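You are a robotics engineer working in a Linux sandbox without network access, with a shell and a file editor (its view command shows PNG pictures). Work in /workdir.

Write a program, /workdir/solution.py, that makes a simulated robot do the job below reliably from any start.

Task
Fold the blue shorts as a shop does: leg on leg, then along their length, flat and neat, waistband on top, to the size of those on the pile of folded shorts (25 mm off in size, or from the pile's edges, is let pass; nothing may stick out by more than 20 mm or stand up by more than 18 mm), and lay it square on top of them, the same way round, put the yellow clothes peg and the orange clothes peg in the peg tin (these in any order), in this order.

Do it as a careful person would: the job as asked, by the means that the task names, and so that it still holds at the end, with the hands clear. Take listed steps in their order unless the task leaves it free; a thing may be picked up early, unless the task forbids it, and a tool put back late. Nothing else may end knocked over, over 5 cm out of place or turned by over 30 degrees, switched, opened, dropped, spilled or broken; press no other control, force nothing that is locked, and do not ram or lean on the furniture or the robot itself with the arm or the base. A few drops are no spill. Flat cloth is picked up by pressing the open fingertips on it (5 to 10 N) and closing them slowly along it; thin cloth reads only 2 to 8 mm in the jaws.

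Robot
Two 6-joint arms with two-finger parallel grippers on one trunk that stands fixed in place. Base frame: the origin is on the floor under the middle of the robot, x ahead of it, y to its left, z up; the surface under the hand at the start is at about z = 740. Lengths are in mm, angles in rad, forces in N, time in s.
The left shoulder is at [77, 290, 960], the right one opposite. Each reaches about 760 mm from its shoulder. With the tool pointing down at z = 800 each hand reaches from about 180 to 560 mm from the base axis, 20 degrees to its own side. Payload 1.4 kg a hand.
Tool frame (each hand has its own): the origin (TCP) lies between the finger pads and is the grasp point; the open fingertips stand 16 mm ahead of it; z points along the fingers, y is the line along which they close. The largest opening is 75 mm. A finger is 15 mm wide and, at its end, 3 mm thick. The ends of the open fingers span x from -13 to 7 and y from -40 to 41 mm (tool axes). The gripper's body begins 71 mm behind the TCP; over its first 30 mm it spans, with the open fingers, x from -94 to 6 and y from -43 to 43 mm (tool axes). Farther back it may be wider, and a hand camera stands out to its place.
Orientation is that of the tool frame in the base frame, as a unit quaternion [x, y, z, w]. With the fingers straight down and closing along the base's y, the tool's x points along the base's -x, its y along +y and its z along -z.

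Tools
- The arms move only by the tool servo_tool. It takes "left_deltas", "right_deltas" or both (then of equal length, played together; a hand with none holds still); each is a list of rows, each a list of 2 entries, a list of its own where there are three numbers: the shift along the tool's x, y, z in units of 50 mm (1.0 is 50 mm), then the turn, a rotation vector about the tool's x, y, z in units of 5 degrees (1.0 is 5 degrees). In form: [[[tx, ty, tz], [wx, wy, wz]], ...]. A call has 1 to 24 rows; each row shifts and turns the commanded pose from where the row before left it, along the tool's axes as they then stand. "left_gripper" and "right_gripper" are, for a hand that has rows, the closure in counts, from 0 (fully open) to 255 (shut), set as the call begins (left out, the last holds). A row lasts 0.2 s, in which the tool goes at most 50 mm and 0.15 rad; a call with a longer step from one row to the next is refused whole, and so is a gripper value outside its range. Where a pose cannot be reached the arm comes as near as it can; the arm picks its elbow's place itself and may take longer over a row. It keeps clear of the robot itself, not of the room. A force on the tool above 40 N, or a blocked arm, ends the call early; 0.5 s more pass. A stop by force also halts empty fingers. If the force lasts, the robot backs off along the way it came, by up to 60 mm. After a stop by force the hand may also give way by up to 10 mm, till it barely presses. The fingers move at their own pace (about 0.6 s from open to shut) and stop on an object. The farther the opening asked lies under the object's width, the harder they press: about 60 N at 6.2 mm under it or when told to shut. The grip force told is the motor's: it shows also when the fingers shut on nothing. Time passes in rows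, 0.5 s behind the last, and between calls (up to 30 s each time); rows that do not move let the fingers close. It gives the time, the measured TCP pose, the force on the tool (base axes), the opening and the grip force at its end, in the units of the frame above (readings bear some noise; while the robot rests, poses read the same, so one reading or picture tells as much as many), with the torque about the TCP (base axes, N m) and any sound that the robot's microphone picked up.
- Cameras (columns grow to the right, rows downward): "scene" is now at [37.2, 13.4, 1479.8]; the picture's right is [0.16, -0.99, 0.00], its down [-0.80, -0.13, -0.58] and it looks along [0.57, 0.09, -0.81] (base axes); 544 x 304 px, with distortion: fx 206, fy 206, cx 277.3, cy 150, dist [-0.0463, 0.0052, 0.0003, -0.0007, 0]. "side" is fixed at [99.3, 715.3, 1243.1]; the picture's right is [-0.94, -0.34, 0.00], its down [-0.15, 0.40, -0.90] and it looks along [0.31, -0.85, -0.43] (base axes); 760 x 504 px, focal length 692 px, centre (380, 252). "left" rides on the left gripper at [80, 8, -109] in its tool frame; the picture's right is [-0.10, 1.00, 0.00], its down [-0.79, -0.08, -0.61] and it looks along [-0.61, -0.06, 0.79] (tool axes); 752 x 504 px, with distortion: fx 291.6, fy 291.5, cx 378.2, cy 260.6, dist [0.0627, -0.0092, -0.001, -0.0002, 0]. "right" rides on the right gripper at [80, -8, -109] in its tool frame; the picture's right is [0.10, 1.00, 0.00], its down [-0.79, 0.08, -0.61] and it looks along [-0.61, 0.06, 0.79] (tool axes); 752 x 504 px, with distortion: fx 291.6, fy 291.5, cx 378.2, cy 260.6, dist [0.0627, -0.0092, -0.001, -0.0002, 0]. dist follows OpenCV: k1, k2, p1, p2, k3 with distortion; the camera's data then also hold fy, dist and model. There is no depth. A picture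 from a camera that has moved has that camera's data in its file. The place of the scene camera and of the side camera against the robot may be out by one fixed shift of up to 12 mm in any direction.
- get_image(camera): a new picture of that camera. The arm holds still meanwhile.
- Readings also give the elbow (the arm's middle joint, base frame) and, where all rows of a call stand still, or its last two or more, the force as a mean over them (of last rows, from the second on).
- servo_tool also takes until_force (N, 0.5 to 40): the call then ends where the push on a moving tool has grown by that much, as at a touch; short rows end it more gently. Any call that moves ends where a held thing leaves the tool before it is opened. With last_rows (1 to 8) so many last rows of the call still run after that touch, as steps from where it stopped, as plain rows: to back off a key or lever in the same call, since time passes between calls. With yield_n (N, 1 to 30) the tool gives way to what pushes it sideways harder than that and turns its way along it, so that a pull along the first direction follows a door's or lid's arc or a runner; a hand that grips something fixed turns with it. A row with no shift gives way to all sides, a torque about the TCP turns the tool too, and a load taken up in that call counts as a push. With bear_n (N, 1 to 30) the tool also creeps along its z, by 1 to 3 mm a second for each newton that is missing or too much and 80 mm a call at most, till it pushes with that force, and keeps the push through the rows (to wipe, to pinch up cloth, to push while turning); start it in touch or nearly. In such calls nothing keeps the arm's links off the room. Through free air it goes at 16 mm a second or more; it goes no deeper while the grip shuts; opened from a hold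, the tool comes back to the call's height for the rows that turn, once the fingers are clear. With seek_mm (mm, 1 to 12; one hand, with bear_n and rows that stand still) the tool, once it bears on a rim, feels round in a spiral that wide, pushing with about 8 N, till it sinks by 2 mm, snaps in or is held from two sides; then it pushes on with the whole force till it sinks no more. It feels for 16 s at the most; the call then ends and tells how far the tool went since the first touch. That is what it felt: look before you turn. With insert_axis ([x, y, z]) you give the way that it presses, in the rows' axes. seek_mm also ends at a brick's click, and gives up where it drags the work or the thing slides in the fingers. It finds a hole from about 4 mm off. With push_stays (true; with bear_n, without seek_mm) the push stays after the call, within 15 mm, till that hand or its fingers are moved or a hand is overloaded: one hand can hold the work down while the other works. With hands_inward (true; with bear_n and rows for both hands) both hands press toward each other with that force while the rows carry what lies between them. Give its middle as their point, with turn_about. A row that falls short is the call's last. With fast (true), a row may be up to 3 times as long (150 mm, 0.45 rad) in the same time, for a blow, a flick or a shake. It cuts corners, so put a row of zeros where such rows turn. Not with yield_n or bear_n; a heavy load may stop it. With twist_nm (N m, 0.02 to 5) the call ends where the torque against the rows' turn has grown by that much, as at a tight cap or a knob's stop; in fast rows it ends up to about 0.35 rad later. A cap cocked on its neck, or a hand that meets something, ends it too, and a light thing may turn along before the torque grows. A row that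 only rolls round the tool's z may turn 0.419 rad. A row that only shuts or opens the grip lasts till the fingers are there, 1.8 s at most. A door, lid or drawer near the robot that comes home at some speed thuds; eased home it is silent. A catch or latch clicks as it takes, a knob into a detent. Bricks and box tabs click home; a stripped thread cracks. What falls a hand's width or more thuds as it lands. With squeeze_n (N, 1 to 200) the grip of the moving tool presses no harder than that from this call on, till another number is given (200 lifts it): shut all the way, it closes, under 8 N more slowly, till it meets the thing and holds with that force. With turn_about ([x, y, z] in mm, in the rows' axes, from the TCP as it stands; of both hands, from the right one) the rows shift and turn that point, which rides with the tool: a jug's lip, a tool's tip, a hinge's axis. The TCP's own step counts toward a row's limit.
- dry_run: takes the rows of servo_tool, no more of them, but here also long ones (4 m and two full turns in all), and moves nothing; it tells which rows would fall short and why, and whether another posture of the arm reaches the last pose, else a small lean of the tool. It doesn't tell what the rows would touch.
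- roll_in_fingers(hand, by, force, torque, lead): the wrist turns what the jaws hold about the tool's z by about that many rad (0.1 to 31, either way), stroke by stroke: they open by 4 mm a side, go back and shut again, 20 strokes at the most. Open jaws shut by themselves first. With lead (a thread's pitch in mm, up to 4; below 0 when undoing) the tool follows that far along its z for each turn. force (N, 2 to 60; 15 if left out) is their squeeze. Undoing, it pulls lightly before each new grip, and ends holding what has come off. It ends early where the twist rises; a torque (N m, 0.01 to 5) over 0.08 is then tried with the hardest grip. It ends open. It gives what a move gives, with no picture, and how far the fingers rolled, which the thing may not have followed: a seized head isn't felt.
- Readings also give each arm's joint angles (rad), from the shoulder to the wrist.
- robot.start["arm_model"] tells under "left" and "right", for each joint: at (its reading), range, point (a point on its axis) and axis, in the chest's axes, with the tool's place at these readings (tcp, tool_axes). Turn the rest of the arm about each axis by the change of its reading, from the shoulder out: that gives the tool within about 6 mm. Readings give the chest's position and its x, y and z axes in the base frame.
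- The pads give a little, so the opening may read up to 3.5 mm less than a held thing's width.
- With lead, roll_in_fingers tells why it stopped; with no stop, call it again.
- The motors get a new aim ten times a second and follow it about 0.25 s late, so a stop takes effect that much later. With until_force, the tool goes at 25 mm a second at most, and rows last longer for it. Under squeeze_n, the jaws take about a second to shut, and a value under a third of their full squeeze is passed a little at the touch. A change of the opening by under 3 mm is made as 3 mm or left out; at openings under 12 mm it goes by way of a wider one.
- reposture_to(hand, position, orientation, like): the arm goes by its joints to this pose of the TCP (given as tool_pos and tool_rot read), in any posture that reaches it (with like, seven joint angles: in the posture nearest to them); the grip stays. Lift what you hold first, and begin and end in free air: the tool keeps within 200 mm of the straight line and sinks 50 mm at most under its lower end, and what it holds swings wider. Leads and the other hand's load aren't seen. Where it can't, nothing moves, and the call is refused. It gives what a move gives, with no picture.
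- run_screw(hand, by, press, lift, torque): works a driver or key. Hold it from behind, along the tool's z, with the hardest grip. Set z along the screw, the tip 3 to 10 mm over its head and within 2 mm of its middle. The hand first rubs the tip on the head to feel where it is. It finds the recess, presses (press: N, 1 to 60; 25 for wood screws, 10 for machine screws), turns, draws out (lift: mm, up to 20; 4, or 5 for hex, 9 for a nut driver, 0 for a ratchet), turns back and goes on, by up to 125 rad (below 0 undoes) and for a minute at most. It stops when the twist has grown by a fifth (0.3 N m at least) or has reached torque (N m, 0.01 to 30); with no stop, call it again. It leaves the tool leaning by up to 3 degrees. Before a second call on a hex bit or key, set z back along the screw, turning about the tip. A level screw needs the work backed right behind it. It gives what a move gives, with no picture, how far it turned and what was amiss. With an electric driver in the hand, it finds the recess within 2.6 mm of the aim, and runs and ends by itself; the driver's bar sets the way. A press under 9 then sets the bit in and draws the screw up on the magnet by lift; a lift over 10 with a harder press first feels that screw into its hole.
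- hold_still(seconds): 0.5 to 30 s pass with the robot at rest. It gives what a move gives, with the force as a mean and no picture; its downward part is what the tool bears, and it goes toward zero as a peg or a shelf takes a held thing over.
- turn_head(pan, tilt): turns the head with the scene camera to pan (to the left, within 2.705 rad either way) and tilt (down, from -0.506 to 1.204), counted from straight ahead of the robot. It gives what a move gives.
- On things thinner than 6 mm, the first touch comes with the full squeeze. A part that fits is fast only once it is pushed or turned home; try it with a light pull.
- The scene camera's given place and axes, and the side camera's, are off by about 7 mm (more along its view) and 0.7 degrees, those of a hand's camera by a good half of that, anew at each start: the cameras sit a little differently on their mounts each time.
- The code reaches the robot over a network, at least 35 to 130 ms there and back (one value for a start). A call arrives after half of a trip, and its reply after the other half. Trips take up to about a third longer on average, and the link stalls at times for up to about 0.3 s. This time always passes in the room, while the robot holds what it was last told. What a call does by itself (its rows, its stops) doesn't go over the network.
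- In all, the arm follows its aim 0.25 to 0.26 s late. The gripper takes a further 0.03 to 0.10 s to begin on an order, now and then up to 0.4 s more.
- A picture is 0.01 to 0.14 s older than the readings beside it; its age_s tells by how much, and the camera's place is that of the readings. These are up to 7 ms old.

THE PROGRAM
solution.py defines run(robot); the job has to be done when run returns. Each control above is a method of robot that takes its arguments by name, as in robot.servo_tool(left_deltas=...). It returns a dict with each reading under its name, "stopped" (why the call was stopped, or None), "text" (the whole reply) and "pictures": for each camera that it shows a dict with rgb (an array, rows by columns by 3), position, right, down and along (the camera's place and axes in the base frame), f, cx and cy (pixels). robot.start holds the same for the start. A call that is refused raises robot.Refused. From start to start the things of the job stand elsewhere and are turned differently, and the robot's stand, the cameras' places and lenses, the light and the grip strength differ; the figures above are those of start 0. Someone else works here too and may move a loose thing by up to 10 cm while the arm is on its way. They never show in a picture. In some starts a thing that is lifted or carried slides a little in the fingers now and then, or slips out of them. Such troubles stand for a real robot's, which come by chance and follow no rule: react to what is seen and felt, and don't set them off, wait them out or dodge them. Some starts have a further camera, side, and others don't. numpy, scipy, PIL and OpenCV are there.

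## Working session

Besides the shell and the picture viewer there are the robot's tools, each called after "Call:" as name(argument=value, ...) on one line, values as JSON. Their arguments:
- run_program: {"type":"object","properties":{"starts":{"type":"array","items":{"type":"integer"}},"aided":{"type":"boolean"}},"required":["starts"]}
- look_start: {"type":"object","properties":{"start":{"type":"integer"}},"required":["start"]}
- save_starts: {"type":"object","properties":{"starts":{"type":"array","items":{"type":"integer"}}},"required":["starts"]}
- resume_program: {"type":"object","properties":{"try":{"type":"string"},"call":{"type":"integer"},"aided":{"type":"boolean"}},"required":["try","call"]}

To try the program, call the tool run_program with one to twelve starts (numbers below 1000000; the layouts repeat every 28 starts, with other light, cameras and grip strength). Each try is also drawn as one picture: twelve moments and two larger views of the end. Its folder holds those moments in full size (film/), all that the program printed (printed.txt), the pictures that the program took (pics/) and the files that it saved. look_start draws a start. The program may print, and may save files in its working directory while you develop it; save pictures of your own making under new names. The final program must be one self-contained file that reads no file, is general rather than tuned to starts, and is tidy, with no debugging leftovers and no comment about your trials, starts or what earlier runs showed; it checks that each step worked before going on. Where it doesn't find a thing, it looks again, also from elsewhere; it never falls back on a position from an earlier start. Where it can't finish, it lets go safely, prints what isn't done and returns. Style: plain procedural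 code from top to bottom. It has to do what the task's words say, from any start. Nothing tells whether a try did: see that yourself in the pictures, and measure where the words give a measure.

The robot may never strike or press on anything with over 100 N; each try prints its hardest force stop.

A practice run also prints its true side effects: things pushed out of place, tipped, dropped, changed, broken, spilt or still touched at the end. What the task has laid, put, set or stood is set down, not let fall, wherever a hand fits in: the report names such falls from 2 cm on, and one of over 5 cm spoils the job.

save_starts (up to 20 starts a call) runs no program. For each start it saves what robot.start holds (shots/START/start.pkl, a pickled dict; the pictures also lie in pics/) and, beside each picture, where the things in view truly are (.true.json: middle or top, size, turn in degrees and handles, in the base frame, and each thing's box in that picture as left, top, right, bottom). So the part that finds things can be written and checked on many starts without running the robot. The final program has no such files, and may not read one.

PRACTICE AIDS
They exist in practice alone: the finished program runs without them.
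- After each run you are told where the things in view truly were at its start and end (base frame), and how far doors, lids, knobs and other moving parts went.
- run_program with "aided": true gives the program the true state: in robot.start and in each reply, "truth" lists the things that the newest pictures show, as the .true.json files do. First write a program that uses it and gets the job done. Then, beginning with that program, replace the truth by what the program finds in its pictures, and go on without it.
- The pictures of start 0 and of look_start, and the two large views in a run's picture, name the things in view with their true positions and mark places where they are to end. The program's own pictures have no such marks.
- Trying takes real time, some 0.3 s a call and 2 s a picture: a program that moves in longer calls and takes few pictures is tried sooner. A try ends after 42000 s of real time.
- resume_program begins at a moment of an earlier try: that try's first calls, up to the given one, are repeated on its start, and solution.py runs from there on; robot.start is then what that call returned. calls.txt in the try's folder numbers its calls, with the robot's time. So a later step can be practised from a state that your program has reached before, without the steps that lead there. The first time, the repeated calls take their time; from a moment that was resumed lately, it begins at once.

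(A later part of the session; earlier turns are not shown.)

```bash
cd /workdir/runs; for s in 36 38 39 48 53 54; do echo "=== $s"; cat 015_start$s/log.txt | cut -c1-190; done
```

```text
=== 36
press t=8 | l [572 371 752] d=[ 4  6 26] Fz=8 w=75.0 | r [580  49 763] d=[13 10 37] Fz=8 w=74.8
flat [269.8 210.    0.7]
    true top 757.0 [[273, -106, 742], [267, 532, 742], [741, 408, 745], [736, 22, 750], [742, 216, 742]]
  mount [ 3.  -1.8  0. ]
  locate left blue True [6. 8. 0.] [-0.8  0.7  3.3]
  locate left blue True [  2. -17.   2.] [-1.1  1.1  1.3]
press t=27 | l [290 491 745] d=[ 6 -4 18] Fz=12 w=40.0
pinch t=31 | l [291 491 745] d=[ 7 -3 18] Fz=12 w=3.7
pile [ 354.1 -126.    -0.9] true [ 345.8 -118.6   -1. ]
halved [254.5 201.2   2.6] scene err [-4.1  4.3 16.8]
    true top 771.0 [[267, -112, 742], [309, -107, 771], [735, 34, 757], [741, 27, 748], [729, 218, 752]]
  locate left red True [12. 10. -5.] [ 0.6 -0.3  1.4]
  locate right red True [ 7.  9. -3.] [ 1.5  0.9 -1.4]
  locate left blue True [-1.  6. -0.] [-0.5 -0.9 -0.8]
  locate right blue True [-2. 10.  1.] [ 1.5  2.5 -2.2]
press t=54 | l [457 181 748] d=[ 7  0 24] Fz=11 w=75.0 | r [471 -43 748] d=[ 7  2 24] Fz=8 w=75.0
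pinch t=60 | l [465 174 749] d=[15 -7 25] Fz=8 w=7.8 | r [464 -38 748] d=[ 0  7 24] Fz=10 w=6.7
hang t=63 | l [ 469   70 1043] d=[-10   2 -32] Fz=-4 w=7.1 | r [ 479 -140 1065] d=[ -6   8 -12] Fz=4 w=6.2
  grips [ -33.  -242.8]
pile [ 352.1 -127.1   -0.7] true [ 345.8 -118.6   -1. ]
far (310, 90)
sag t=67 | l [ 663 -158 1038] d=[  0   6 -27] Fz=-2 w=6.9 | r [ 654 -372 1040] d=[ -6   1 -25] Fz=-1 w=6.2
sag t=73 | l [ 400 -162  818] d=[  1   1 -10] Fz=-2 w=6.9 | r [ 395 -374  824] d=[-2 -1 -3] Fz=0 w=6.0
    REP top 843.0 [[208, -328, 768], [184, -308, 773], [288, -197, 786], [300, -200, 763], [294, -11, 787]]
Laid out: waist at 290 (least 290), hem at 214, sides -12 -324.
far (300, 80)
sag t=79 | l [ 649 -151 1064] d=[ -4   3 -12] Fz=-4 w=6.7 | r [ 647 -360 1057] d=[ -5   4 -11] Fz=-3 w=6.0
sag t=85 | l [ 403 -153  816] d=[4 0 2] Fz=0 w=6.7 | r [ 401 -364  817] d=[ 3 -1  4] Fz=4 w=5.8
    REP top 834.0 [[221, -318, 781], [202, -301, 773], [300, -174, 783], [300, -188, 762], [295, 5, 783]]
Laid out: waist at 292 (least 290), hem at 230, sides 2 -310.
sag t=86 | l [ 390 -152  799] d=[ 9 -3 17] Fz=3 w=6.7 | r [ 384 -363  786] d=[ 4 -4  4] Fz=4 w=5.8
    REP top 805.0 [[217, -314, 784], [200, -302, 773], [290, -171, 788], [295, -182, 770], [283, 10, 785]]
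On the pile: waist at 288 (least 284), hem at 226, sides 9 -306.
Done: the blue shorts folded square on the pile
pick yellow [ 219.3 -166.7    7.7] 743.579659601702 t=103 | r [ 220 -150  769] d=[-5  1 -7] Fz=-2 w=21.6
  set True [ 234. -370.] [ 207. -372.  779.] [ 232. -365.  765.]
Done: the yellow peg in the tin
pick orange [ 260.5 -277.1    7. ] 742.3853437584631 t=124 | r [ 247 -268  766] d=[-1  4 -5] Fz=-2 w=19.1
  set True [ 238. -376.] [ 234. -354.  753.] [ 229. -367.  765.]
Done: the orange peg in the tin
end t=135
=== 38
flat [322.  164.1   0.4]
    true top 757.0 [[315, -157, 746], [315, 477, 746], [795, 358, 747], [794, -35, 750], [795, 160, 743]]
  mount [-6.2  0.5  0. ]
  locate left blue True [3. 3. 2.] [-2.1  1.2 -1.8]
  locate left blue True [6. 3. 7.] [ 2.6  0.6 -3.3]
press t=16 | l [344 446 750] d=[ 6  1 23] Fz=18 w=39.8
pinch t=20 | l [351 451 750] d=[13  6 23] Fz=18 w=3.5
pile [ 540.4 -155.5    4. ] true [ 535.9 -154.5    3. ]
halved [300.  141.    3.9] scene err [-4.2 -2.9 24.2]
    true top 774.0 [[319, -179, 742], [354, -155, 774], [779, -15, 754], [789, -29, 748], [772, 164, 748]]
  locate left red True [-18.  23.  18.] [-5.1 -3.5 -3.2]
  locate right red True [-1.  6. 10.] [5.4 0.6 1.1]
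  locate left blue True [ 2.  5. -0.] [-2.8 -2.1 -2.1]
  locate right blue True [ 4. 18.  5.] [ 5.8  0.6 -0.9]
press t=44 | l [504 126 745] d=[ 7 -1 21] Fz=6 w=74.9 | r [520 -96 748] d=[-2 -1 24] Fz=8 w=74.9
pinch t=50 | l [511 122 746] d=[15 -5 22] Fz=6 w=7.4 | r [525 -91 749] d=[ 3  5 25] Fz=8 w=7.0
hang t=53 | l [ 481   29 1078] d=[-10  -1 -20] Fz=-4 w=7.0 | r [ 515 -204 1072] d=[ -6   7 -13] Fz=4 w=6.6
  grips [ -31.2 -242.9]
pile [ 543.2 -153.3    3.3] true [ 535.9 -154.5    3. ]
far (55, 90)
sag t=56 | l [ 435 -192 1065] d=[ -3   2 -20] Fz=-1 w=6.6 | r [ 453 -407 1066] d=[  0  -2 -19] Fz=1 w=6.2
sag t=61 | l [ 585 -186  861] d=[0 0 0] Fz=2 w=6.2 | r [ 604 -397  845] d=[ 1 -2 24] Fz=1 w=6.2
    REP top 878.0 [[26, -312, 756], [-11, -277, 755], [174, -211, 790], [188, -222, 778], [209, -32, 785]]
Laid out: waist at 190 (least -60), hem at 186, sides -26 -214.
far (35, 90)
sag t=65 | l [ 407 -215 1005] d=[  5  -3 -50] Fz=-2 w=6.2 | r [ 410 -423  964] d=[ -4   0 -98] Fz=0 w=6.2
sag t=71 | l [ 571 -214  890] d=[0 0 0] Fz=0 w=6.2 | r [ 613 -405  894] d=[ 9  5 62] Fz=0 w=6.2
    REP top 908.0 [[14, -279, 770], [-32, -250, 748], [55, -117, 773], [-10, -129, 774], [153, -33, 773]]
Laid out: waist at 184 (least -60), hem at 156, sides -44 -267.
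far (35, 90)
sag t=75 | l [ 395 -208 1021] d=[ -7   3 -34] Fz=-5 w=5.9 | r [ 395 -423 1004] d=[ 10  -2 -51] Fz=0 w=6.2
sag t=80 | l [ 593 -207  958] d=[0 0 0] Fz=1 w=5.5 | r [ 602 -405  943] d=[  6   7 111] Fz=-1 w=6.2
    REP top 959.0 [[46, -322, 775], [10, -304, 782], [90, -160, 790], [103, -182, 778], [136, -48, 782]]
Laid out: waist at 201 (least 78), hem at 198, sides -232 -290.
far (60, 90)
sag t=84 | l [ 395 -199 1018] d=[ -7  -3 -37] Fz=-4 w=5.5 | r [ 387 -417 1042] d=[ -5  -9 -13] Fz=1 w=6.2
sag t=90 | l [ 612 -187  903] d=[0 0 0] Fz=1 w=5.1 | r [ 626 -393  975] d=[ 30  -5 161] Fz=-2 w=6.2
    REP top 988.0 [[96, -317, 810], [70, -307, 812], [88, -199, 773], [64, -206, 774], [151, -55, 784]]
Laid out: waist at 238 (least 210), hem at 280, sides -154 -349.
sag t=93 | l [ 578 -186  830] d=[0 0 0] Fz=4 w=5.1 | r [ 604 -385  922] d=[ 58   2 167] Fz=1 w=6.2
Stopped: stopped in row 6 (left hand): the arm was blocked; the commanded pose is now the measured one
    REP top 818.0 [[69, -311, 750], [29, -299, 753], [73, -198, 773], [65, -206, 774], [146, -53, 782]]
On the pile: waist at 168 (least 136), hem at 160, sides -85 -240.
Not done: the blue shorts folded square on the pile
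pick yellow [ 386.2 -186.2    8.1] 738.5272423241397 t=111 | r [ 370 -199  764] d=[ -3   0 -10] Fz=-3 w=17.9
  set True [ 448. -286.] [ 445. -301.  752.] [ 444. -289.  765.]
Done: the yellow peg in the tin
pick orange [ 325.2 -255.2    2.9] 743.5849763032227 t=132 | r [ 313 -256  766] d=[-3  3 -8] Fz=-3 w=19.1
  set True [ 450. -288.] [ 439. -273.  752.] [ 444. -291.  765.]
Done: the orange peg in the tin
end t=142
=== 39
flat [319.2 156.6  -0.2]
    true top 757.0 [[315, -157, 746], [315, 477, 746], [795, 358, 747], [794, -35, 750], [795, 160, 743]]
  mount [ 1.2 -1.4  0. ]
  locate left blue True [  6.  23. -12.] [-0.2  2.2 -2.1]
  locate left blue True [  3. -15.  -5.] [-3.   0.3  0.8]
press t=18 | l [343 438 743] d=[ 4  3 16] Fz=14 w=39.9
pinch t=22 | l [351 441 743] d=[12  5 16] Fz=12 w=3.0
pile [ 525.  -179.1   -3.4] true [ 528.5 -172.9   -3. ]
halved [297.5 134.5   2.4] scene err [ -4.7  -3.8 -17.4]
    true top 773.0 [[315, -175, 742], [354, -167, 773], [779, -18, 754], [787, -34, 748], [772, 159, 749]]
  locate left red True [ -3.  31. -10.] [1.  0.2 0.6]
  locate right red True [-12.   4.  -4.] [ 1.1 -0.6 -1.8]
  locate left blue True [-12.   2.  -9.] [ 1.3  0.5 -4.1]
  locate right blue True [-10.   0.   3.] [-0.4  1.  -2.7]
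press t=47 | l [500 111 745] d=[10 -3 21] Fz=6 w=74.6 | r [ 515 -110  751] d=[ 7  5 27] Fz=8 w=74.9
pinch t=54 | l [505 106 747] d=[14 -8 23] Fz=6 w=7.6 | r [ 511 -107  750] d=[ 4  8 26] Fz=8 w=8.2
hang t=56 | l [ 511   22 1055] d=[ -7  -3 -25] Fz=-4 w=7.6 | r [ 510 -206 1059] d=[ -5   5 -14] Fz=2 w=7.6
  grips [ -32.1 -243.1]
pile [ 524.8 -177.5   -3.3] true [ 528.5 -172.9   -3. ]
far (65, 90)
sag t=60 | l [ 425 -202 1062] d=[ -4   3 -23] Fz=-2 w=7.3 | r [ 420 -415 1064] d=[  4   1 -21] Fz=0 w=5.0
sag t=65 | l [ 571 -223  869] d=[0 0 0] Fz=2 w=7.3 | r [ 564 -432  847] d=[ 7 -6 24] Fz=2 w=5.0
    REP top 853.0 [[90, -324, 760], [33, -298, 770], [174, -213, 792], [189, -222, 779], [214, -37, 784]]
Laid out: waist at 196 (least 190), hem at 194, sides -28 -236.
far (30, 90)
sag t=70 | l [ 376 -215 1011] d=[  6  -4 -44] Fz=-2 w=6.9 | r [ 364 -423  977] d=[ 12  -1 -84] Fz=-0 w=5.0
sag t=75 | l [ 558 -229  868] d=[0 0 0] Fz=1 w=6.9 | r [ 514 -445  769] d=[-34  -7 -63] Fz=12 w=4.6
    REP top 828.0 [[21, -228, 772], [28, -228, 777], [131, -130, 773], [69, -110, 773], [166, 26, 762]]
Laid out: waist at 193 (least 186), hem at 185, sides -14 -225.
far (30, 90)
sag t=80 | l [ 369 -236  996] d=[ 10  -7 -59] Fz=-2 w=6.6 | r [ 335 -444  933] d=[ -34   -4 -182] Fz=0 w=4.6
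Stopped: stopped in row 3 (left hand): the arm was blocked; the commanded pose is now the measured one
sag t=86 | l [ 557 -246  875] d=[0 0 0] Fz=3 w=6.6 | r [ 574 -449  853] d=[-10   2  21] Fz=1 w=4.6
    REP top 861.0 [[-87, -253, 741], [-89, -250, 766], [-10, -95, 744], [-74, -100, 748], [38, -50, 773]]
Laid out: waist at 126 (least -46), hem at 126, sides -420 -115.
far (30, 90)
sag t=90 | l [ 364 -221 1001] d=[ 14  -7 -54] Fz=-3 w=6.3 | r [ 325 -437  981] d=[ -5 -12 -82] Fz=-0 w=4.6
sag t=96 | l [ 562 -226  863] d=[0 0 0] Fz=3 w=6.3 | r [ 514 -440  757] d=[-52  -9 -75] Fz=14 w=4.3
    REP top 823.0 [[25, -234, 772], [34, -231, 778], [184, -167, 781], [108, -127, 773], [201, -8, 793]]
Laid out: waist at 232 (least 210), hem at 180, sides 10 -231.
sag t=97 | l [ 557 -224  832] d=[0 0 0] Fz=4 w=6.3 | r [ 515 -440  756] d=[-43 -10 -59] Fz=16 w=4.3
Stopped: stopped in row 5 (left hand): the force on the tool passed its limit at 40 N (the readings are from after the stop); the commanded pose is now the measured one
    REP top 816.0 [[25, -234, 772], [34, -230, 777], [182, -166, 794], [108, -127, 773], [201, -8, 792]]
On the pile: waist at 231 (least 220), hem at 170, sides 12 -232.
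Not done: the blue shorts folded square on the pile
pick yellow [ 379.2 -197.4  -15.3] None t=110 | r [ 383 -194  786] d=[-4  3  6] Fz=2 w=45.2
pick yellow [ 365.7 -104.   -19.4] 742.8379845310055 t=125 | r [ 365 -107  758] d=[ -8   0 -11] Fz=-3 w=18.8
  set True [ 408. -402.] [ 417. -414.  752.] [ 417. -398.  765.]
Done: the yellow peg in the tin
pick orange [ 414.7 -318.    34.3] 741.9835999748166 t=147 | r [ 408 -323  756] d=[ -9   2 -15] Fz=-3 w=18.8
Stopped: stopped in row 1 (right hand): the force on the tool passed its limit at 49 N (the readings are from after the stop); the commanded pose is now the measured one
  set True [ 412. -404.] [ 410. -400.  753.] [ 414. -411.  765.]
Done: the orange peg in the tin
end t=158
=== 48
flat [269.6 259.4  -0. ]
    true top 757.0 [[265, -57, 746], [265, 577, 746], [745, 458, 747], [744, 65, 750], [745, 260, 743]]
  mount [-2.9 -4.1  0. ]
  locate left blue True [ 9.  0. -4.] [-2.4  1.3  3.2]
  locate left blue True [  0. -12.  -3.] [-1.6  0.7  3.6]
press t=16 | l [290 541 744] d=[ 3  5 17] Fz=8 w=40.0
pinch t=20 | l [293 540 744] d=[ 5  4 17] Fz=8 w=3.0
pile [536.1 -61.2  -5.1] true [537.3 -64.5  -5. ]
halved [251.4 255.3   2.6] scene err [-4.7  5.9 -1.1]
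    true top 783.0 [[268, -69, 743], [303, -41, 779], [733, 101, 750], [742, 73, 749], [727, 268, 746]]
  locate left red True [-4. 18. 12.] [-1.   1.   3.3]
  locate right red True [ -4.  15. -16.] [-0.4  1.6  3.1]
  locate left blue True [-3. -7. -7.] [ 0.8 -0.1  3.7]
  locate right blue True [-16.   5.  -3.] [0.4 3.4 3.4]
press t=43 | l [453 236 743] d=[ 6 -2 19] Fz=7 w=74.8 | r [467  14 747] d=[ 4  5 23] Fz=7 w=75.1
pinch t=49 | l [465 234 742] d=[18 -4 18] Fz=7 w=7.3 | r [465  19 747] d=[ 2 10 23] Fz=7 w=7.8
hang t=52 | l [ 451  147 1072] d=[-11  -1 -27] Fz=-4 w=7.0 | r [ 480  -69 1053] d=[ -4   9 -14] Fz=4 w=7.3
  grips [ -28.3 -241.1]
pile [534.6 -61.6  -4.6] true [537.3 -64.5  -5. ]
far (165, 90)
sag t=56 | l [ 536  -82 1063] d=[ -2   8 -22] Fz=-1 w=7.0 | r [ 519 -300 1077] d=[-1  2 -8] Fz=2 w=7.0
sag t=61 | l [582 -95 808] d=[  2   3 -16] Fz=-2 w=6.5 | r [ 554 -311  793] d=[ -7   0 -17] Fz=-4 w=6.8
    REP top 836.0 [[166, -319, 770], [141, -290, 774], [258, -195, 789], [241, -217, 776], [265, -33, 775]]
Laid out: waist at 256 (least 202), hem at 202, sides -45 -256.
far (165, 90)
sag t=66 | l [ 517  -95 1069] d=[  1  -3 -32] Fz=-1 w=6.5 | r [ 512 -303 1081] d=[  6   1 -21] Fz=0 w=7.0
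sag t=71 | l [578 -95 817] d=[  1   0 -15] Fz=-2 w=6.2 | r [ 560 -309  803] d=[ -8  -2 -20] Fz=-4 w=6.2
    REP top 837.0 [[187, -319, 771], [158, -284, 783], [230, -196, 795], [234, -210, 776], [239, -27, 778]]
Laid out: waist at 232 (least 188), hem at 192, sides -58 -254.
far (165, 90)
sag t=76 | l [ 500  -92 1070] d=[  3  -5 -30] Fz=-2 w=5.9 | r [ 492 -296 1085] d=[  4   2 -20] Fz=0 w=6.2
sag t=82 | l [582 -92 821] d=[  4   1 -11] Fz=-2 w=4.6 | r [ 562 -307  803] d=[ -6  -3 -19] Fz=-3 w=5.9
    REP top 834.0 [[185, -314, 773], [151, -276, 785], [227, -184, 792], [220, -200, 774], [223, -18, 777]]
Laid out: waist at 220 (least 188), hem at 190, sides -56 -252.
far (165, 90)
sag t=87 | l [ 478  -90 1065] d=[  3  -6 -31] Fz=-1 w=4.6 | r [ 471 -293 1084] d=[  5   3 -20] Fz=-1 w=6.2
sag t=92 | l [577 -94 817] d=[  1   0 -15] Fz=-3 w=4.6 | r [ 560 -307  804] d=[ -6  -1 -18] Fz=-3 w=4.9
    REP top 832.0 [[186, -314, 773], [151, -281, 787], [208, -191, 784], [189, -206, 776], [183, -27, 774]]
Laid out: waist at 192 (least 182), hem at 192, sides -84 -250.
sag t=94 | l [565 -93 808] d=[15 -2  8] Fz=-1 w=4.6 | r [ 538 -304  792] d=[ -1  -1 -11] Fz=-4 w=4.9
    REP top 834.0 [[182, -318, 773], [151, -282, 786], [209, -191, 783], [189, -207, 775], [183, -28, 774]]
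On the pile: waist at 190 (least 184), hem at 184, sides -23 -318.
Not done: the blue shorts folded square on the pile
pick yellow [320.1 -89.3   6.4] 745.0284457478007 t=116 | r [309 -91 762] d=[-5  3 -9] Fz=-2 w=18.4
  set True [ 332. -276.] [ 334. -293.  752.] [ 334. -282.  765.]
Done: the yellow peg in the tin
pick orange [ 402.9 -146.6   -0.9] 744.1488103649706 t=137 | r [ 398 -150  759] d=[ -1   4 -11] Fz=-3 w=18.6
  set True [ 332. -276.] [ 331. -268.  753.] [ 334. -282.  765.]
Done: the orange peg in the tin
end t=148
=== 53
flat [264.9 308.4  -0.4]
    true top 757.0 [[265, -7, 746], [265, 627, 746], [745, 508, 747], [744, 115, 750], [745, 310, 743]]
  mount [2.  1.3 0. ]
  locate left blue True [ 1. 15. -5.] [ 0.7  1.1 -1.7]
  locate left blue True [  6. -20.  -9.] [ 0.3  1.5 -0.2]
press t=16 | l [289 586 738] d=[ 8  1 11] Fz=7 w=40.0
pinch t=21 | l [290 587 738] d=[ 9  2 11] Fz=5 w=3.4
pile [475.2 -26.9   3.2] true [480.3 -26.1   4. ]
halved [251.9 303.1   0.7] scene err [-3.4  2.8 -7.6]
    true top 773.0 [[265, -14, 742], [289, -6, 773], [728, 118, 757], [742, 119, 748], [731, 304, 758]]
  locate left red True [-10.  25.  -9.] [-0.2 -1.6 -0.7]
  locate right red True [-16.   2.  -7.] [0.6 2.2 0.9]
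  locate left blue True [-11.  -5.  -4.] [ 1.3 -2.5 -3.8]
  locate right blue True [-6.  2. -4.] [0.5 3.5 0.1]
press t=44 | l [454 274 745] d=[ 8 -2 21] Fz=7 w=74.8 | r [459  50 748] d=[ 6  3 24] Fz=8 w=75.0
pinch t=50 | l [461 272 745] d=[15 -4 21] Fz=8 w=8.2 | r [459  57 750] d=[ 7 10 26] Fz=9 w=7.4
hang t=53 | l [ 454  190 1045] d=[-10  -1 -30] Fz=-4 w=7.2 | r [ 448  -40 1061] d=[ -7  10 -17] Fz=2 w=6.2
  grips [ -28.  -240.5]
pile [473.5 -27.1   3.7] true [480.3 -26.1   4. ]
far (245, 90)
sag t=57 | l [ 572  -46 1060] d=[ -5   3 -25] Fz=-2 w=6.6 | r [ 588 -261 1078] d=[-1  1 -7] Fz=2 w=6.0
sag t=62 | l [526 -52 812] d=[  4   3 -14] Fz=-3 w=6.2 | r [ 533 -268  797] d=[ -1  -1 -12] Fz=-3 w=5.2
    REP top 819.0 [[201, -316, 764], [161, -293, 773], [304, -189, 773], [308, -182, 747], [301, 0, 791]]
Laid out: waist at 290 (least 288), hem at 222, sides -7 -264.
far (235, 90)
sag t=67 | l [ 572  -63 1066] d=[ -2   0 -33] Fz=-2 w=6.0 | r [ 584 -276 1072] d=[ -6   0 -25] Fz=-1 w=5.2
sag t=72 | l [523 -63 816] d=[  4   3 -16] Fz=-3 w=5.8 | r [ 532 -278  813] d=[ -4   0 -14] Fz=-4 w=5.0
    REP top 832.0 [[196, -332, 764], [157, -310, 773], [301, -200, 774], [307, -193, 751], [299, -13, 794]]
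Laid out: waist at 288 (least 286), hem at 210, sides -19 -286.
sag t=74 | l [517 -65 810] d=[11  2  9] Fz=-0 w=5.8 | r [ 529 -278  808] d=[4 1 8] Fz=2 w=5.0
    REP top 806.0 [[195, -331, 766], [155, -308, 773], [293, -195, 783], [303, -187, 763], [282, -6, 794]]
On the pile: waist at 286 (least 282), hem at 198, sides -12 -322.
Done: the blue shorts folded square on the pile
pick yellow [420.4 -88.1  -4.6] 743.3605199514509 t=91 | r [420 -91 751] d=[ -6   3 -15] Fz=-3 w=19.4
  set True [ 356. -238.] [ 363. -252.  752.] [ 365. -240.  765.]
Done: the yellow peg in the tin
pick orange [282.  -35.1   0.1] 744.2719143343977 t=111 | r [282 -36 762] d=[-4  2 -8] Fz=-2 w=19.6
  set True [ 356. -238.] [ 369. -233.  752.] [ 365. -240.  765.]
Done: the orange peg in the tin
end t=122
=== 54
flat [323.5 167.7  -0.1]
    true top 757.0 [[315, -157, 746], [315, 477, 746], [795, 358, 747], [794, -35, 750], [795, 160, 743]]
  mount [-0.6 -0.   0. ]
  locate left blue True [ 12.  22. -10.] [-0.5  1.7  0.3]
  locate left blue True [ 5. -4. -5.] [-1.2  0.5  2. ]
press t=16 | l [347 447 742] d=[ 5 -2 15] Fz=9 w=39.8
pinch t=19 | l [354 450 742] d=[12  0 15] Fz=9 w=3.1
pile [ 475.6 -164.2   -0.7] true [ 477.8 -160.6   -1. ]
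halved [308.5 152.2  -0.1] scene err [-8.8 -9.2 11.7]
    true top 773.0 [[314, -164, 742], [328, -159, 773], [780, -33, 757], [791, -34, 748], [782, 151, 758]]
  locate left red True [-5. 23. -1.] [-0.9  1.   2.5]
  locate right red True [-7.  7.  6.] [ 2.4 -0.2  1.3]
  locate left blue True [-6. -2. -6.] [ 0.7 -0.3 -1.3]
  locate right blue True [-4.  8.  3.] [1.5 0.4 0.9]
press t=42 | l [506 121 745] d=[ 5 -7 21] Fz=5 w=74.9 | r [ 513 -103  749] d=[ 8  5 25] Fz=8 w=75.0
pinch t=48 | l [512 120 745] d=[11 -8 21] Fz=5 w=7.9 | r [509 -99 749] d=[ 4  8 25] Fz=10 w=6.4
hang t=51 | l [ 512   31 1061] d=[ -7  -3 -25] Fz=-3 w=7.2 | r [ 510 -199 1069] d=[ -5   9 -14] Fz=4 w=6.1
  grips [ -26.3 -243.5]
pile [ 476.6 -164.    -0.9] true [ 477.8 -160.6   -1. ]
far (140, 90)
sag t=54 | l [ 451 -191 1060] d=[ -5  -1 -25] Fz=-2 w=7.0 | r [ 453 -408 1069] d=[  1  -1 -16] Fz=1 w=5.9
sag t=59 | l [ 521 -188  812] d=[  0   3 -16] Fz=-2 w=6.1 | r [ 520 -408  812] d=[ 2 -1 -6] Fz=-4 w=5.8
    REP top 828.0 [[119, -301, 773], [94, -288, 773], [275, -189, 787], [288, -176, 773], [281, 4, 791]]
Laid out: waist at 280 (least 278), hem at 166, sides 4 -304.
Stopped: stopped in row 9 (left hand): the arm was blocked; the commanded pose is now the measured one
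far (140, 90)
sag t=65 | l [ 457 -200 1070] d=[  2  -6 -31] Fz=-1 w=6.0 | r [ 453 -408 1079] d=[  2   3 -12] Fz=1 w=5.6
sag t=70 | l [ 525 -188  815] d=[  3   5 -17] Fz=-3 w=5.8 | r [ 524 -412  813] d=[ 7 -2 -1] Fz=-5 w=5.4
    REP top 832.0 [[129, -306, 773], [109, -300, 773], [250, -192, 785], [266, -177, 778], [272, -2, 792]]
Laid out: waist at 266 (least 264), hem at 154, sides 6 -316.
Stopped: stopped in row 8 (left hand): the arm was blocked; the commanded pose is now the measured one
far (140, 90)
sag t=76 | l [ 433 -201 1073] d=[  1  -7 -29] Fz=-1 w=5.6 | r [ 425 -407 1082] d=[ 0  4 -4] Fz=0 w=4.8
sag t=81 | l [ 525 -188  823] d=[ 7  3 -8] Fz=-1 w=4.7 | r [ 520 -409  808] d=[8 0 2] Fz=-5 w=4.6
    REP top 831.0 [[142, -307, 774], [114, -294, 773], [258, -187, 783], [274, -169, 777], [268, 6, 790]]
Laid out: waist at 268 (least 264), hem at 160, sides 12 -312.
Stopped: stopped in row 9 (left hand): the arm was blocked; the commanded pose is now the measured one
far (135, 90)
sag t=87 | l [ 405 -202 1064] d=[  2  -6 -29] Fz=-1 w=4.6 | r [ 402 -412 1080] d=[ 3  1 -2] Fz=-0 w=4.6
sag t=92 | l [ 515 -191  824] d=[ 2  3 -7] Fz=-1 w=4.3 | r [ 522 -416  812] d=[11 -6  8] Fz=-1 w=4.3
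    REP top 831.0 [[157, -305, 773], [124, -290, 774], [262, -178, 782], [278, -155, 777], [253, 17, 780]]
Laid out: waist at 263 (least 254), hem at 170, sides 18 -310.
sag t=93 | l [ 506 -196  814] d=[14 -2 22] Fz=1 w=4.3 | r [ 494 -416  793] d=[15 -4 16] Fz=2 w=4.3
    REP top 820.0 [[158, -306, 773], [124, -290, 774], [263, -178, 783], [278, -155, 777], [249, 17, 785]]
On the pile: waist at 262 (least 252), hem at 168, sides 18 -311.
Not done: the blue shorts folded square on the pile
pick yellow [ 353.1 -194.2   17.5] 741.4902219646016 t=111 | r [ 343 -194  764] d=[ 3 -5 -8] Fz=-3 w=17.9
  set True [ 380. -374.] [ 384. -385.  752.] [ 383. -371.  765.]
Done: the yellow peg in the tin
pick orange [ 315.6 -263.6   14.1] 742.1560156283604 t=131 | r [ 310 -262  769] d=[ 0 -2 -9] Fz=-4 w=18.1
  set True [ 380. -374.] [ 374. -358.  752.] [ 379. -368.  765.]
Done: the orange peg in the tin
end t=140
```

```bash
cd /workdir/runs; for s in 24 336 31 32 2 16; do echo "=== $s"; cat 015_start$s/log.txt | grep -v '^press\|  set True\|^Done: the [yo]' | cut -c1-170; done
```

```text
=== 24
flat [257.1 360.4   0.9]
    true top 757.0 [[265, 43, 746], [265, 677, 746], [745, 558, 747], [744, 165, 750], [745, 360, 743]]
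  mount [2.  3.6 0. ]
  locate left blue True [-5. -2. -1.] [ 0.5  0.7 -1.2]
  locate left blue True [-11.   6.  -2.] [ 1.3  0.7 -1.9]
pinch t=20 | l [280 642 743] d=[ 9  5 16] Fz=9 w=3.6
pile [502.9  23.    4.5] true [495.3  22.9   4. ]
halved [258.8 353.9   1.6] scene err [ 8.1 -2.1  0.9]
    true top 767.0 [[266, 38, 742], [283, 44, 760], [736, 172, 757], [743, 165, 748], [736, 355, 754]]
  locate left red True [-9. 12.  9.] [-4.9 -2.4  0.2]
  locate right red True [  3.   7. -16.] [0.3 0.9 2.8]
  locate left blue True [-4.  3. -4.] [-2.6 -1.9 -2. ]
  locate right blue True [-3.  9. -5.] [-1.9  3.4  1.9]
pinch t=50 | l [470 327 743] d=[15 -3 19] Fz=7 w=8.1 | r [471 112 748] d=[ 4 11 24] Fz=4 w=3.9
pinch t=59 | r [474 115 747] d=[ 7 13 29] Fz=5 w=6.7
hang t=62 | l [ 456  223 1072] d=[ -9  -2 -21] Fz=-0 w=7.6 | r [ 476   16 1056] d=[ -5  11 -13] Fz=4 w=6.4
  grips [ -28.2 -238.9]
pile None true [495.3  22.9   4. ]
far (250, 90)
sag t=65 | l [ 599    6 1062] d=[ -6   4 -23] Fz=-2 w=7.3 | r [ 621 -202 1077] d=[ 0  6 -8] Fz=1 w=6.2
sag t=71 | l [548  -1 804] d=[ -3   5 -21] Fz=-3 w=7.3 | r [ 563 -215  796] d=[ -4   1 -14] Fz=-4 w=5.9
    REP top 824.0 [[195, -305, 775], [157, -294, 773], [298, -195, 778], [302, -189, 757], [299, -4, 786]]
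Laid out: waist at 290 (least 210), hem at 244, sides -59 -244.
far (245, 90)
sag t=76 | l [ 605   -2 1065] d=[ -3   0 -41] Fz=-4 w=7.3 | r [ 622 -209 1076] d=[ -4   3 -23] Fz=-2 w=5.9
sag t=81 | l [552   0 811] d=[ -2   5 -21] Fz=-4 w=7.0 | r [ 567 -213  808] d=[ -5   1 -17] Fz=-4 w=5.6
    REP top 836.0 [[217, -312, 761], [179, -307, 773], [300, -200, 774], [306, -190, 750], [304, -8, 787]]
Laid out: waist at 288 (least 228), hem at 252, sides -68 -247.
far (250, 90)
sag t=87 | l [ 603    1 1063] d=[ -4   0 -43] Fz=-4 w=7.0 | r [ 622 -206 1080] d=[ -4   4 -22] Fz=-1 w=5.3
sag t=92 | l [552   2 810] d=[ -1   5 -22] Fz=-4 w=6.7 | r [ 567 -211  808] d=[ -5   1 -16] Fz=-3 w=5.0
    REP top 836.0 [[217, -311, 761], [184, -305, 773], [301, -198, 771], [308, -184, 747], [304, -6, 789]]
Laid out: waist at 288 (least 228), hem at 254, sides -64 -244.
far (250, 90)
sag t=97 | l [ 603   -1 1065] d=[ -3  -1 -41] Fz=-3 w=6.7 | r [ 621 -207 1079] d=[ -5   3 -22] Fz=-2 w=5.0
sag t=102 | l [551   3 812] d=[ -1   4 -20] Fz=-4 w=6.7 | r [ 568 -210  809] d=[ -5   1 -15] Fz=-3 w=4.8
    REP top 836.0 [[219, -310, 759], [187, -305, 773], [301, -196, 771], [309, -181, 745], [304, -4, 789]]
Laid out: waist at 286 (least 232), hem at 252, sides -62 -244.
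sag t=104 | l [543  -1 807] d=[6 3 2] Fz=0 w=6.7 | r [ 558 -213  795] d=[ 1  2 -5] Fz=-2 w=4.8
    REP top 803.0 [[217, -312, 763], [186, -306, 773], [292, -196, 781], [306, -181, 759], [291, -2, 792]]
On the pile: waist at 290 (least 288), hem at 220, sides -2 -304.
Done: the blue shorts folded square on the pile
pick yellow [356.6  -8.2   7.2] None t=122 | r [361 -12 743] d=[ 2  6 20] Fz=9 w=0.0
pick yellow [406.7 -48.2  12. ] 743.0266041845687 t=137 | r [402 -60 750] d=[ -6  -2 -15] Fz=-3 w=19.6
pick orange [ 347.6 -121.2  -19.5] 743.0070703836379 t=159 | r [ 340 -132  760] d=[-7  0 -8] Fz=-3 w=19.3
end t=169
=== 336
flat [273.9 268.4   0.1]
    true top 757.0 [[265, -57, 746], [265, 577, 746], [745, 458, 747], [744, 65, 750], [745, 260, 743]]
  mount [-2.   1.3  0. ]
  locate left blue True [ 7. 14. -5.] [ 0.3  1.4 -2.6]
  locate left blue True [13.  6. -3.] [ 0.6  0.4 -2.2]
pinch t=21 | l [298 549 741] d=[ 9  2 14] Fz=7 w=3.4
pile [401.6 -89.3   0.9] true [405.3 -89.4   1. ]
halved [251.3 246.4   2. ] scene err [ -9.8 -10.3  -1. ]
    true top 774.0 [[266, -68, 742], [292, -58, 774], [729, 76, 756], [741, 70, 748], [728, 259, 755]]
  locate left red True [-11.  28.   2.] [-1.8 -4.7 -1. ]
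  locate right red True [-1. 15.  4.] [ 3.1  0.  -3. ]
  locate left blue True [-12.  -4.  -7.] [-0.9 -2.5 -4.4]
  locate right blue True [ 2. 18. -8.] [ 1.8  0.4 -3.9]
pinch t=51 | l [464 219 742] d=[16 -2 18] Fz=5 w=9.9 | r [463   1 740] d=[ 0  6 16] Fz=4 w=6.8
hang t=54 | l [ 452  143 1060] d=[-11   1 -28] Fz=-5 w=9.6 | r [ 462 -100 1078] d=[ -5   9 -14] Fz=3 w=6.5
  grips [ -29.4 -245.4]
pile [402.9 -88.    0.9] true [405.3 -89.4   1. ]
far (265, 90)
sag t=58 | l [ 498 -116 1060] d=[ -4   1 -25] Fz=-2 w=9.1 | r [ 503 -334 1076] d=[-2 -1 -9] Fz=2 w=6.0
sag t=63 | l [ 452 -110  808] d=[  4   8 -18] Fz=-3 w=8.8 | r [ 450 -335  806] d=[-2 -2 -5] Fz=-1 w=4.7
    REP top 823.0 [[178, -319, 770], [150, -287, 773], [306, -187, 767], [307, -189, 745], [296, -2, 779]]
Laid out: waist at 287 (least 270), hem at 204, sides -12 -320.
sag t=64 | l [ 440 -115  806] d=[10  6  2] Fz=-0 w=8.8 | r [ 445 -340  797] d=[ 7 -3  7] Fz=3 w=4.7
    REP top 809.0 [[179, -322, 768], [145, -288, 773], [297, -186, 779], [305, -188, 759], [281, 1, 780]]
On the pile: waist at 284 (least 282), hem at 196, sides -10 -320.
Done: the blue shorts folded square on the pile
pick yellow [322.1 -98.9 -10.9] 742.279963593811 t=82 | r [322 -99 759] d=[ -7  -2 -11] Fz=-4 w=18.5
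pick orange [ 331.6 -160.3    7.5] 741.7865761055939 t=103 | r [ 322 -157  764] d=[-5 -2 -8] Fz=-3 w=18.2
end t=113
=== 31
flat [261.8 207.2   0.2]
    true top 757.0 [[265, -107, 746], [265, 527, 746], [745, 408, 747], [744, 15, 750], [745, 210, 743]]
  mount [-0.8  2.3  0. ]
  locate left blue True [-2. 16. -5.] [ 0.4  1.6 -3.7]
  locate left blue True [  1. -14.  -2.] [ 0.5  0.8 -2.8]
pinch t=22 | l [287 489 741] d=[ 8  1 14] Fz=8 w=3.7
pile [ 494.5 -107.8    2.6] true [ 492.9 -105.5    3. ]
halved [254.  202.1   0.9] scene err [ 0.3 -0.7 -4.4]
    true top 772.0 [[266, -114, 742], [294, -107, 772], [732, 19, 758], [741, 18, 748], [732, 206, 755]]
  locate left red True [-8. 30. -6.] [-1.  -2.9 -1.7]
  locate right red True [ -0.   7. -22.] [-2.1 -0.2 -0.6]
  locate left blue True [-12.   6.  -4.] [ 0.5 -1.4 -5. ]
  locate right blue True [-8. -9. -4.] [-3.1  2.7 -1.4]
pinch t=54 | l [463 167 746] d=[15 -6 22] Fz=7 w=8.1 | r [460 -46 748] d=[ 5  7 24] Fz=9 w=7.1
hang t=57 | l [ 458   81 1047] d=[-10   0 -31] Fz=-3 w=7.6 | r [ 472 -130 1049] d=[ -4   8 -12] Fz=3 w=6.9
  grips [ -31.4 -242.2]
pile [ 493.  -108.4    3. ] true [ 492.9 -105.5    3. ]
far (160, 90)
sag t=60 | l [ 492 -136 1063] d=[ -4   3 -22] Fz=-2 w=7.4 | r [ 505 -352 1075] d=[  0  -2 -10] Fz=3 w=6.4
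sag t=66 | l [ 544 -135  811] d=[  2   3 -14] Fz=-2 w=6.9 | r [ 547 -350  797] d=[ -5  -2 -15] Fz=-3 w=6.2
    REP top 834.0 [[180, -306, 774], [144, -296, 773], [284, -201, 782], [304, -179, 760], [287, -7, 790]]
Laid out: waist at 290 (least 286), hem at 198, sides -6 -303.
sag t=67 | l [ 540 -136  804] d=[14  2  5] Fz=-1 w=6.7 | r [ 544 -351  793] d=[ 2 -2 -7] Fz=-3 w=6.2
    REP top 825.0 [[179, -306, 774], [144, -296, 773], [275, -192, 787], [297, -173, 768], [270, -1, 795]]
On the pile: waist at 284 (least 274), hem at 198, sides 2 -303.
Done: the blue shorts folded square on the pile
pick yellow [ 243.1 -191.6   70.3] 741.1918992205851 t=85 | r [ 243 -174  767] d=[-2 -4 -8] Fz=-3 w=20.2
pick orange [ 381.6 -198.2    5.6] 744.9175664656664 t=109 | r [ 395 -183  764] d=[ -6  -2 -12] Fz=-3 w=21.4
end t=120
=== 32
flat [223.9 189.8   0.2]
    true top 757.0 [[215, -107, 746], [215, 527, 746], [695, 408, 747], [694, 15, 750], [695, 210, 743]]
  mount [2.8 4.1 0. ]
  locate left blue True [  3. -12.   4.] [-0.4  0.9 -5.1]
  locate left blue True [ 10. -19.   5.] [ 2.3  0.5 -4.8]
pinch t=19 | l [250 472 748] d=[ 8  2 21] Fz=19 w=6.5
pile [ 380.9 -125.9   -1.5] true [ 373.6 -117.2   -2. ]
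halved [207.7 197.1   1.4] scene err [-6.5 15.5 15.8]
    true top 773.0 [[215, -117, 742], [249, -110, 773], [682, 23, 757], [690, 18, 748], [680, 207, 753]]
  locate left red True [-10.  25.   6.] [-4.4 -4.3 -5. ]
  locate right red True [-0. -1.  5.] [ 2.9  0.3 -0.5]
  locate left blue True [-7. 11.  3.] [-2.8 -2.4 -6.2]
  locate right blue True [2. 2. 5.] [ 1.9  1.6 -1. ]
pinch t=50 | l [420 163 749] d=[17 -8 25] Fz=12 w=7.9 | r [421 -45 751] d=[ 7  8 27] Fz=11 w=10.1
hang t=53 | l [ 406   67 1064] d=[-10   1 -20] Fz=-3 w=7.9 | r [ 423 -147 1076] d=[ 2  9 -5] Fz=2 w=8.6
  grips [ -34.4 -240.5]
pile [ 379.  -128.    -1.2] true [ 373.6 -117.2   -2. ]
far (250, 90)
sag t=56 | l [ 479 -162 1062] d=[ -1   1 -23] Fz=-1 w=7.6 | r [ 479 -371 1077] d=[ 4 -2 -8] Fz=4 w=8.3
sag t=61 | l [ 429 -155  806] d=[  3   5 -19] Fz=-3 w=7.6 | r [ 421 -367  811] d=[0 0 0] Fz=2 w=8.3
    REP top 832.0 [[225, -317, 774], [212, -294, 769], [298, -207, 774], [303, -198, 749], [310, -18, 788]]
Laid out: waist at 292 (least 290), hem at 232, sides -14 -314.
sag t=62 | l [ 419 -161  804] d=[10  3  1] Fz=0 w=7.6 | r [ 411 -371  792] d=[ 4 -1  7] Fz=3 w=8.3
    REP top 806.0 [[220, -318, 776], [210, -296, 770], [290, -207, 782], [300, -198, 760], [297, -14, 789]]
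On the pile: waist at 290 (least 288), hem at 226, sides -14 -310.
Done: the blue shorts folded square on the pile
pick yellow [ 276.  -161.9   -0.2] 742.1756865652849 t=84 | r [ 266 -154  763] d=[ 1 -1 -7] Fz=-2 w=19.4
pick orange [ 244.  -227.8   -7.5] None t=100 | r [ 189 -189  802] d=[-48  28  22] Fz=3 w=45.4
pick orange [ 244.  -227.8   -7.6] None t=107 | r [ 191 -191  802] d=[-44  26  22] Fz=2 w=45.4
pick orange [ 243.9 -227.9   -7.7] None t=114 | r [ 194 -193  802] d=[-43  25  22] Fz=2 w=45.4
pick orange [ 244.  -227.8   -7.6] None t=121 | r [ 194 -190  799] d=[-43  28  19] Fz=2 w=45.4
pick orange [ 243.9 -227.8   -7.7] None t=128 | r [ 192 -190  802] d=[-43  28  22] Fz=2 w=45.4
Not done: the orange peg in the tin
end t=132
=== 2
flat [261.9 320.6  -0.2]
    true top 757.0 [[265, -7, 746], [265, 627, 746], [745, 508, 747], [744, 115, 750], [745, 310, 743]]
  mount [0.5 4.6 0. ]
  locate left blue True [-9.  9. -7.] [ 0.2  1.5 -1.6]
  locate left blue True [ 1. 13. -5.] [ 1.   0.5 -1.5]
pinch t=20 | l [286 600 739] d=[ 7  0 12] Fz=7 w=6.1
pile [435.7 -28.3   4.2] true [436.8 -25.7   5. ]
halved [253.1 298.8   1.5] scene err [  3.8 -10.6   5.7]
    true top 773.0 [[266, -16, 742], [289, -6, 773], [727, 122, 757], [741, 122, 748], [729, 308, 758]]
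  locate left red True [-11.  16.   2.] [-2.9 -8.2  0.3]
  locate right red True [-13.   6.   3.] [3.8 1.2 4. ]
  locate left blue True [-0. -4. -4.] [-1.6 -2.3 -3.5]
  locate right blue True [ 5. 12.  1.] [1.5 2.5 1.2]
pinch t=49 | l [463 269 743] d=[15 -3 19] Fz=8 w=7.5 | r [471  63 749] d=[ 5  7 25] Fz=6 w=5.8
hang t=51 | l [ 441  177 1054] d=[-12  -2 -32] Fz=-4 w=7.1 | r [ 450  -38 1072] d=[ -2  13 -10] Fz=2 w=5.8
  grips [ -30.7 -234.9]
pile [439.  -30.7   4.5] true [436.8 -25.7   5. ]
far (285, 90)
sag t=56 | l [ 533  -49 1062] d=[ -5   2 -23] Fz=-1 w=6.8 | r [ 552 -256 1077] d=[-1 -1 -8] Fz=2 w=4.8
sag t=61 | l [484 -50 808] d=[  1   6 -16] Fz=-2 w=6.5 | r [ 494 -262  799] d=[ -4  -2 -12] Fz=-3 w=4.8
    REP top 816.0 [[197, -301, 785], [160, -279, 773], [307, -194, 768], [314, -182, 744], [312, -5, 787]]
Laid out: waist at 280 (least 274), hem at 218, sides -10 -257.
far (275, 90)
sag t=66 | l [ 536  -69 1056] d=[ -2  -1 -45] Fz=-4 w=6.5 | r [ 553 -271 1074] d=[ -5   1 -23] Fz=-1 w=4.4
sag t=71 | l [485 -63 813] d=[  0   7 -19] Fz=-2 w=6.1 | r [ 499 -277  809] d=[ -5  -4 -16] Fz=-3 w=4.4
    REP top 827.0 [[194, -319, 773], [162, -298, 773], [307, -208, 767], [317, -196, 744], [312, -21, 789]]
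Laid out: waist at 278 (least 266), hem at 206, sides -26 -286.
sag t=72 | l [467 -68 802] d=[ 7  6 -2] Fz=-0 w=6.1 | r [ 482 -278  796] d=[ 1 -1 -4] Fz=-2 w=4.4
    REP top 801.0 [[191, -321, 777], [161, -298, 773], [290, -206, 780], [305, -193, 756], [290, -14, 792]]
On the pile: waist at 288 (least 286), hem at 194, sides -18 -311.
Done: the blue shorts folded square on the pile
pick yellow [283.4 -32.1  -7.9] 744.6735689043109 t=89 | r [280 -27 761] d=[ -3  -5 -13] Fz=-3 w=19.4
pick orange [ 256.9 -143.8   22.3] 743.5849380701565 t=108 | r [ 253 -147  764] d=[-4  0 -9] Fz=-3 w=18.7
end t=118
=== 16
flat [313.7 208.2  -1.1]
    true top 757.0 [[315, -107, 746], [315, 527, 746], [795, 408, 747], [794, 15, 750], [795, 210, 743]]
  mount [0.4 1.2 0. ]
  locate left blue True [-6. 20. -4.] [0.3 1.3 1. ]
  locate left blue True [  1. -19.  -2.] [-1.2  1.   2.9]
pinch t=21 | l [347 492 744] d=[10  5 17] Fz=10 w=3.8
pile [ 530.6 -104.3   -3.9] true [538.5 -97.9  -3. ]
halved [307.5 197.2  -0.4] scene err [ 2.4 -0.3  2.4]
    true top 772.0 [[314, -117, 742], [351, -113, 772], [781, 18, 757], [791, 16, 748], [781, 201, 758]]
  locate left red True [-14.  24.   1.] [1.8 0.4 2.2]
  locate right red True [-11.   5. -23.] [-2.   2.  -1.2]
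  locate left blue True [-12.  -2.  -4.] [ 2.1 -0.7 -1.5]
  locate right blue True [-15. -11.  -9.] [-1.4  4.8 -0.8]
pinch t=52 | l [515 161 748] d=[12 -6 24] Fz=6 w=8.6 | r [506 -54 744] d=[ 1  4 20] Fz=8 w=8.6
hang t=55 | l [ 507   74 1049] d=[ -8  -3 -36] Fz=-2 w=8.0 | r [ 515 -138 1048] d=[ -5   8 -17] Fz=3 w=7.7
  grips [ -29.2 -242.2]
pile [ 531.8 -102.8   -3.7] true [538.5 -97.9  -3. ]
far (125, 90)
sag t=58 | l [ 489 -132 1062] d=[ -5  -1 -23] Fz=-1 w=7.4 | r [ 481 -342 1072] d=[  2   2 -13] Fz=1 w=8.0
sag t=64 | l [ 579 -137  820] d=[ 5  0 -5] Fz=-1 w=7.0 | r [ 562 -352  810] d=[ 2 -3 -5] Fz=-3 w=5.1
    REP top 837.0 [[134, -303, 774], [95, -289, 773], [248, -215, 792], [249, -223, 778], [262, -33, 779]]
Laid out: waist at 252 (least 174), hem at 182, sides -92 -280.
Stopped: stopped in row 9 (left hand): the arm was blocked; the commanded pose is now the measured one
far (140, 90)
sag t=69 | l [ 489 -117 1062] d=[  4  -5 -28] Fz=-2 w=7.0 | r [ 479 -322 1074] d=[  6   2 -15] Fz=0 w=5.1
sag t=75 | l [ 577 -118  822] d=[ 5  0 -8] Fz=-2 w=6.7 | r [ 559 -331  808] d=[ 0 -1 -9] Fz=-3 w=4.8
    REP top 838.0 [[125, -285, 773], [90, -263, 773], [245, -207, 794], [257, -206, 779], [268, -19, 782]]
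Laid out: waist at 256 (least 174), hem at 254, sides -67 -248.
Stopped: stopped in row 9 (left hand): the arm was blocked; the commanded pose is now the measured one
far (140, 90)
sag t=81 | l [ 468 -114 1059] d=[  4  -5 -33] Fz=-2 w=6.7 | r [ 460 -317 1079] d=[  5   4 -16] Fz=-0 w=4.8
sag t=86 | l [ 571 -118  822] d=[  1  -2 -10] Fz=-2 w=6.7 | r [ 560 -333  809] d=[-1 -4 -9] Fz=-3 w=4.8
    REP top 836.0 [[116, -274, 773], [84, -252, 773], [232, -197, 797], [244, -195, 780], [244, -8, 782]]
Laid out: waist at 238 (least 166), hem at 186, sides -63 -248.
Stopped: stopped in row 9 (left hand): the arm was blocked; the commanded pose is now the measured one
far (140, 90)
sag t=92 | l [ 450 -107 1068] d=[  1  -3 -27] Fz=-2 w=6.7 | r [ 437 -315 1080] d=[  0   2 -13] Fz=1 w=4.5
sag t=97 | l [ 579 -114  821] d=[ 4  1 -8] Fz=-2 w=6.4 | r [ 564 -327  804] d=[  2   0 -11] Fz=-4 w=4.5
    REP top 836.0 [[120, -267, 773], [85, -248, 773], [243, -201, 796], [258, -196, 780], [262, -10, 784]]
Laid out: waist at 256 (least 176), hem at 258, sides -62 -238.
sag t=98 | l [ 565 -115  813] d=[21  0 20] Fz=-2 w=6.4 | r [ 539 -327  796] d=[7 0 0] Fz=-3 w=4.5
    REP top 821.0 [[120, -267, 773], [84, -248, 774], [243, -199, 795], [257, -195, 780], [260, -9, 788]]
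On the pile: waist at 254 (least 254), hem at 169, sides -2 -285.
Done: the blue shorts folded square on the pile
pick yellow [ 338.6 -135.6   -8.2] 746.1777966400282 t=117 | r [ 343 -113  759] d=[ 2  4 -8] Fz=-3 w=19.5
pick orange [ 442.  -220.7   22.7] 744.8975572818605 t=137 | r [ 451 -203  754] d=[ -5  -1 -17] Fz=-5 w=20.8
end t=148
```

```bash
cd /workdir/dev; cat fin.py; cat last.py; cat mont.py; ls ../runs/015_start336/pics | tr '\n' ' '; ls ../runs/015_start336 ../runs/015_start336/film
```

```text
import sys,glob,numpy as np,cv2
from cam import *
# fin.py out run cam idx cols res starts... : top views round the pile
src=open('lib2.py').read(); PILE=eval(src[src.index('PILE={')+5:].split('\n')[0])
out,run,c,idx,cols,res=sys.argv[1:7]; cols=int(cols); res=float(res); ims=[]
for s in sys.argv[7:]:
  for k in idx.split(','):
    f=sorted(glob.glob(f'/workdir/runs/{run}_start{s}/pics/*_{c}.png'))[int(k)]; x,y,_=PILE.get(int(s)%28,(600,-170,0))
    im=ortho(loadpic(f),778,x-200,x+200,y-210,y+230,res); cv2.putText(im,s,(4,16),0,0.6,(255,255,0),2); ims.append(im)
while len(ims)%cols: ims.append(np.zeros_like(ims[0]))
save(out,np.vstack([np.hstack(ims[i:i+cols]) for i in range(0,len(ims),cols)]))
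import sys,glob
# last.py run cam index starts... -> paths of that picture
run,c,k=sys.argv[1],sys.argv[2],sys.argv[3]
for s in sys.argv[4:]:
    f=sorted(glob.glob(f'/workdir/runs/{run}_start{s}/pics/*_{c}.png'))
    for j in k.split(','): print(f[int(j)])
import sys,cv2,numpy as np,glob,os
# usage: mont.py out cols width files...
out,cols,w=sys.argv[1],int(sys.argv[2]),int(sys.argv[3]); ims=[]
for f in sys.argv[4:]:
    im=cv2.imread(f); h=int(w*0.667)
    s=min(w/im.shape[1],h/im.shape[0]); im=cv2.resize(im,None,fx=s,fy=s,interpolation=cv2.INTER_AREA if s<1 else cv2.INTER_CUBIC)
    c=np.zeros((h,w,3),np.uint8); c[:min(h,im.shape[0]),:min(w,im.shape[1])]=im[:h,:w]
    cv2.putText(c,os.path.basename(f)[:-4],(4,16),0,0.55,(0,0,255),2); ims.append(c)
while len(ims)%cols: ims.append(np.zeros_like(ims[0]))
cv2.imwrite(f'/workdir/view/{out}.png',np.vstack([np.hstack(ims[i:i+cols]) for i in range(0,len(ims),cols)]))
000_left.json 000_left.png 000_right.json 000_right.png 000_scene.json 000_scene.png 000_side.json 000_side.png 003_scene.json 003_scene.png 004_scene.json 004_scene.png 005_scene.json 005_scene.png 008_left.json 008_left.png 013_left.json 013_left.png 017_left.json 017_left.png 021_left.json 021_left.png 035_scene.json 035_scene.png 036_scene.json 036_scene.png 039_left.json 039_left.png 040_right.json 040_right.png 044_left.json 044_left.png 045_right.json 045_right.png 048_left.json 048_left.png 049_right.json 049_right.png 054_scene.json 054_scene.png 061_scene.json 061_scene.png 069_scene.json 069_scene.png 070_scene.json 070_scene.png 071_scene.json 071_scene.png 072_scene.json 072_scene.png 075_right.json 075_right.png 077_right.json 077_right.png 085_right.json 085_right.png 093_right.json 093_right.png 096_scene.json 096_scene.png 097_scene.json 097_scene.png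 098_scene.json 098_scene.png 101_right.json 101_right.png 103_right.json 103_right.png 111_right.json 111_right.png 119_right.json 119_right.png ../runs/015_start336:
calls.txt
film
film.png
log.txt
pics
printed.txt
solution.py

../runs/015_start336/film:
00_0s.png
01_3s.png
02_15s.png
03_32s.png
04_40s.png
05_61s.png
06_68s.png
07_72s.png
08_84s.png
09_93s.png
10_99s.png
11_113s.png
```

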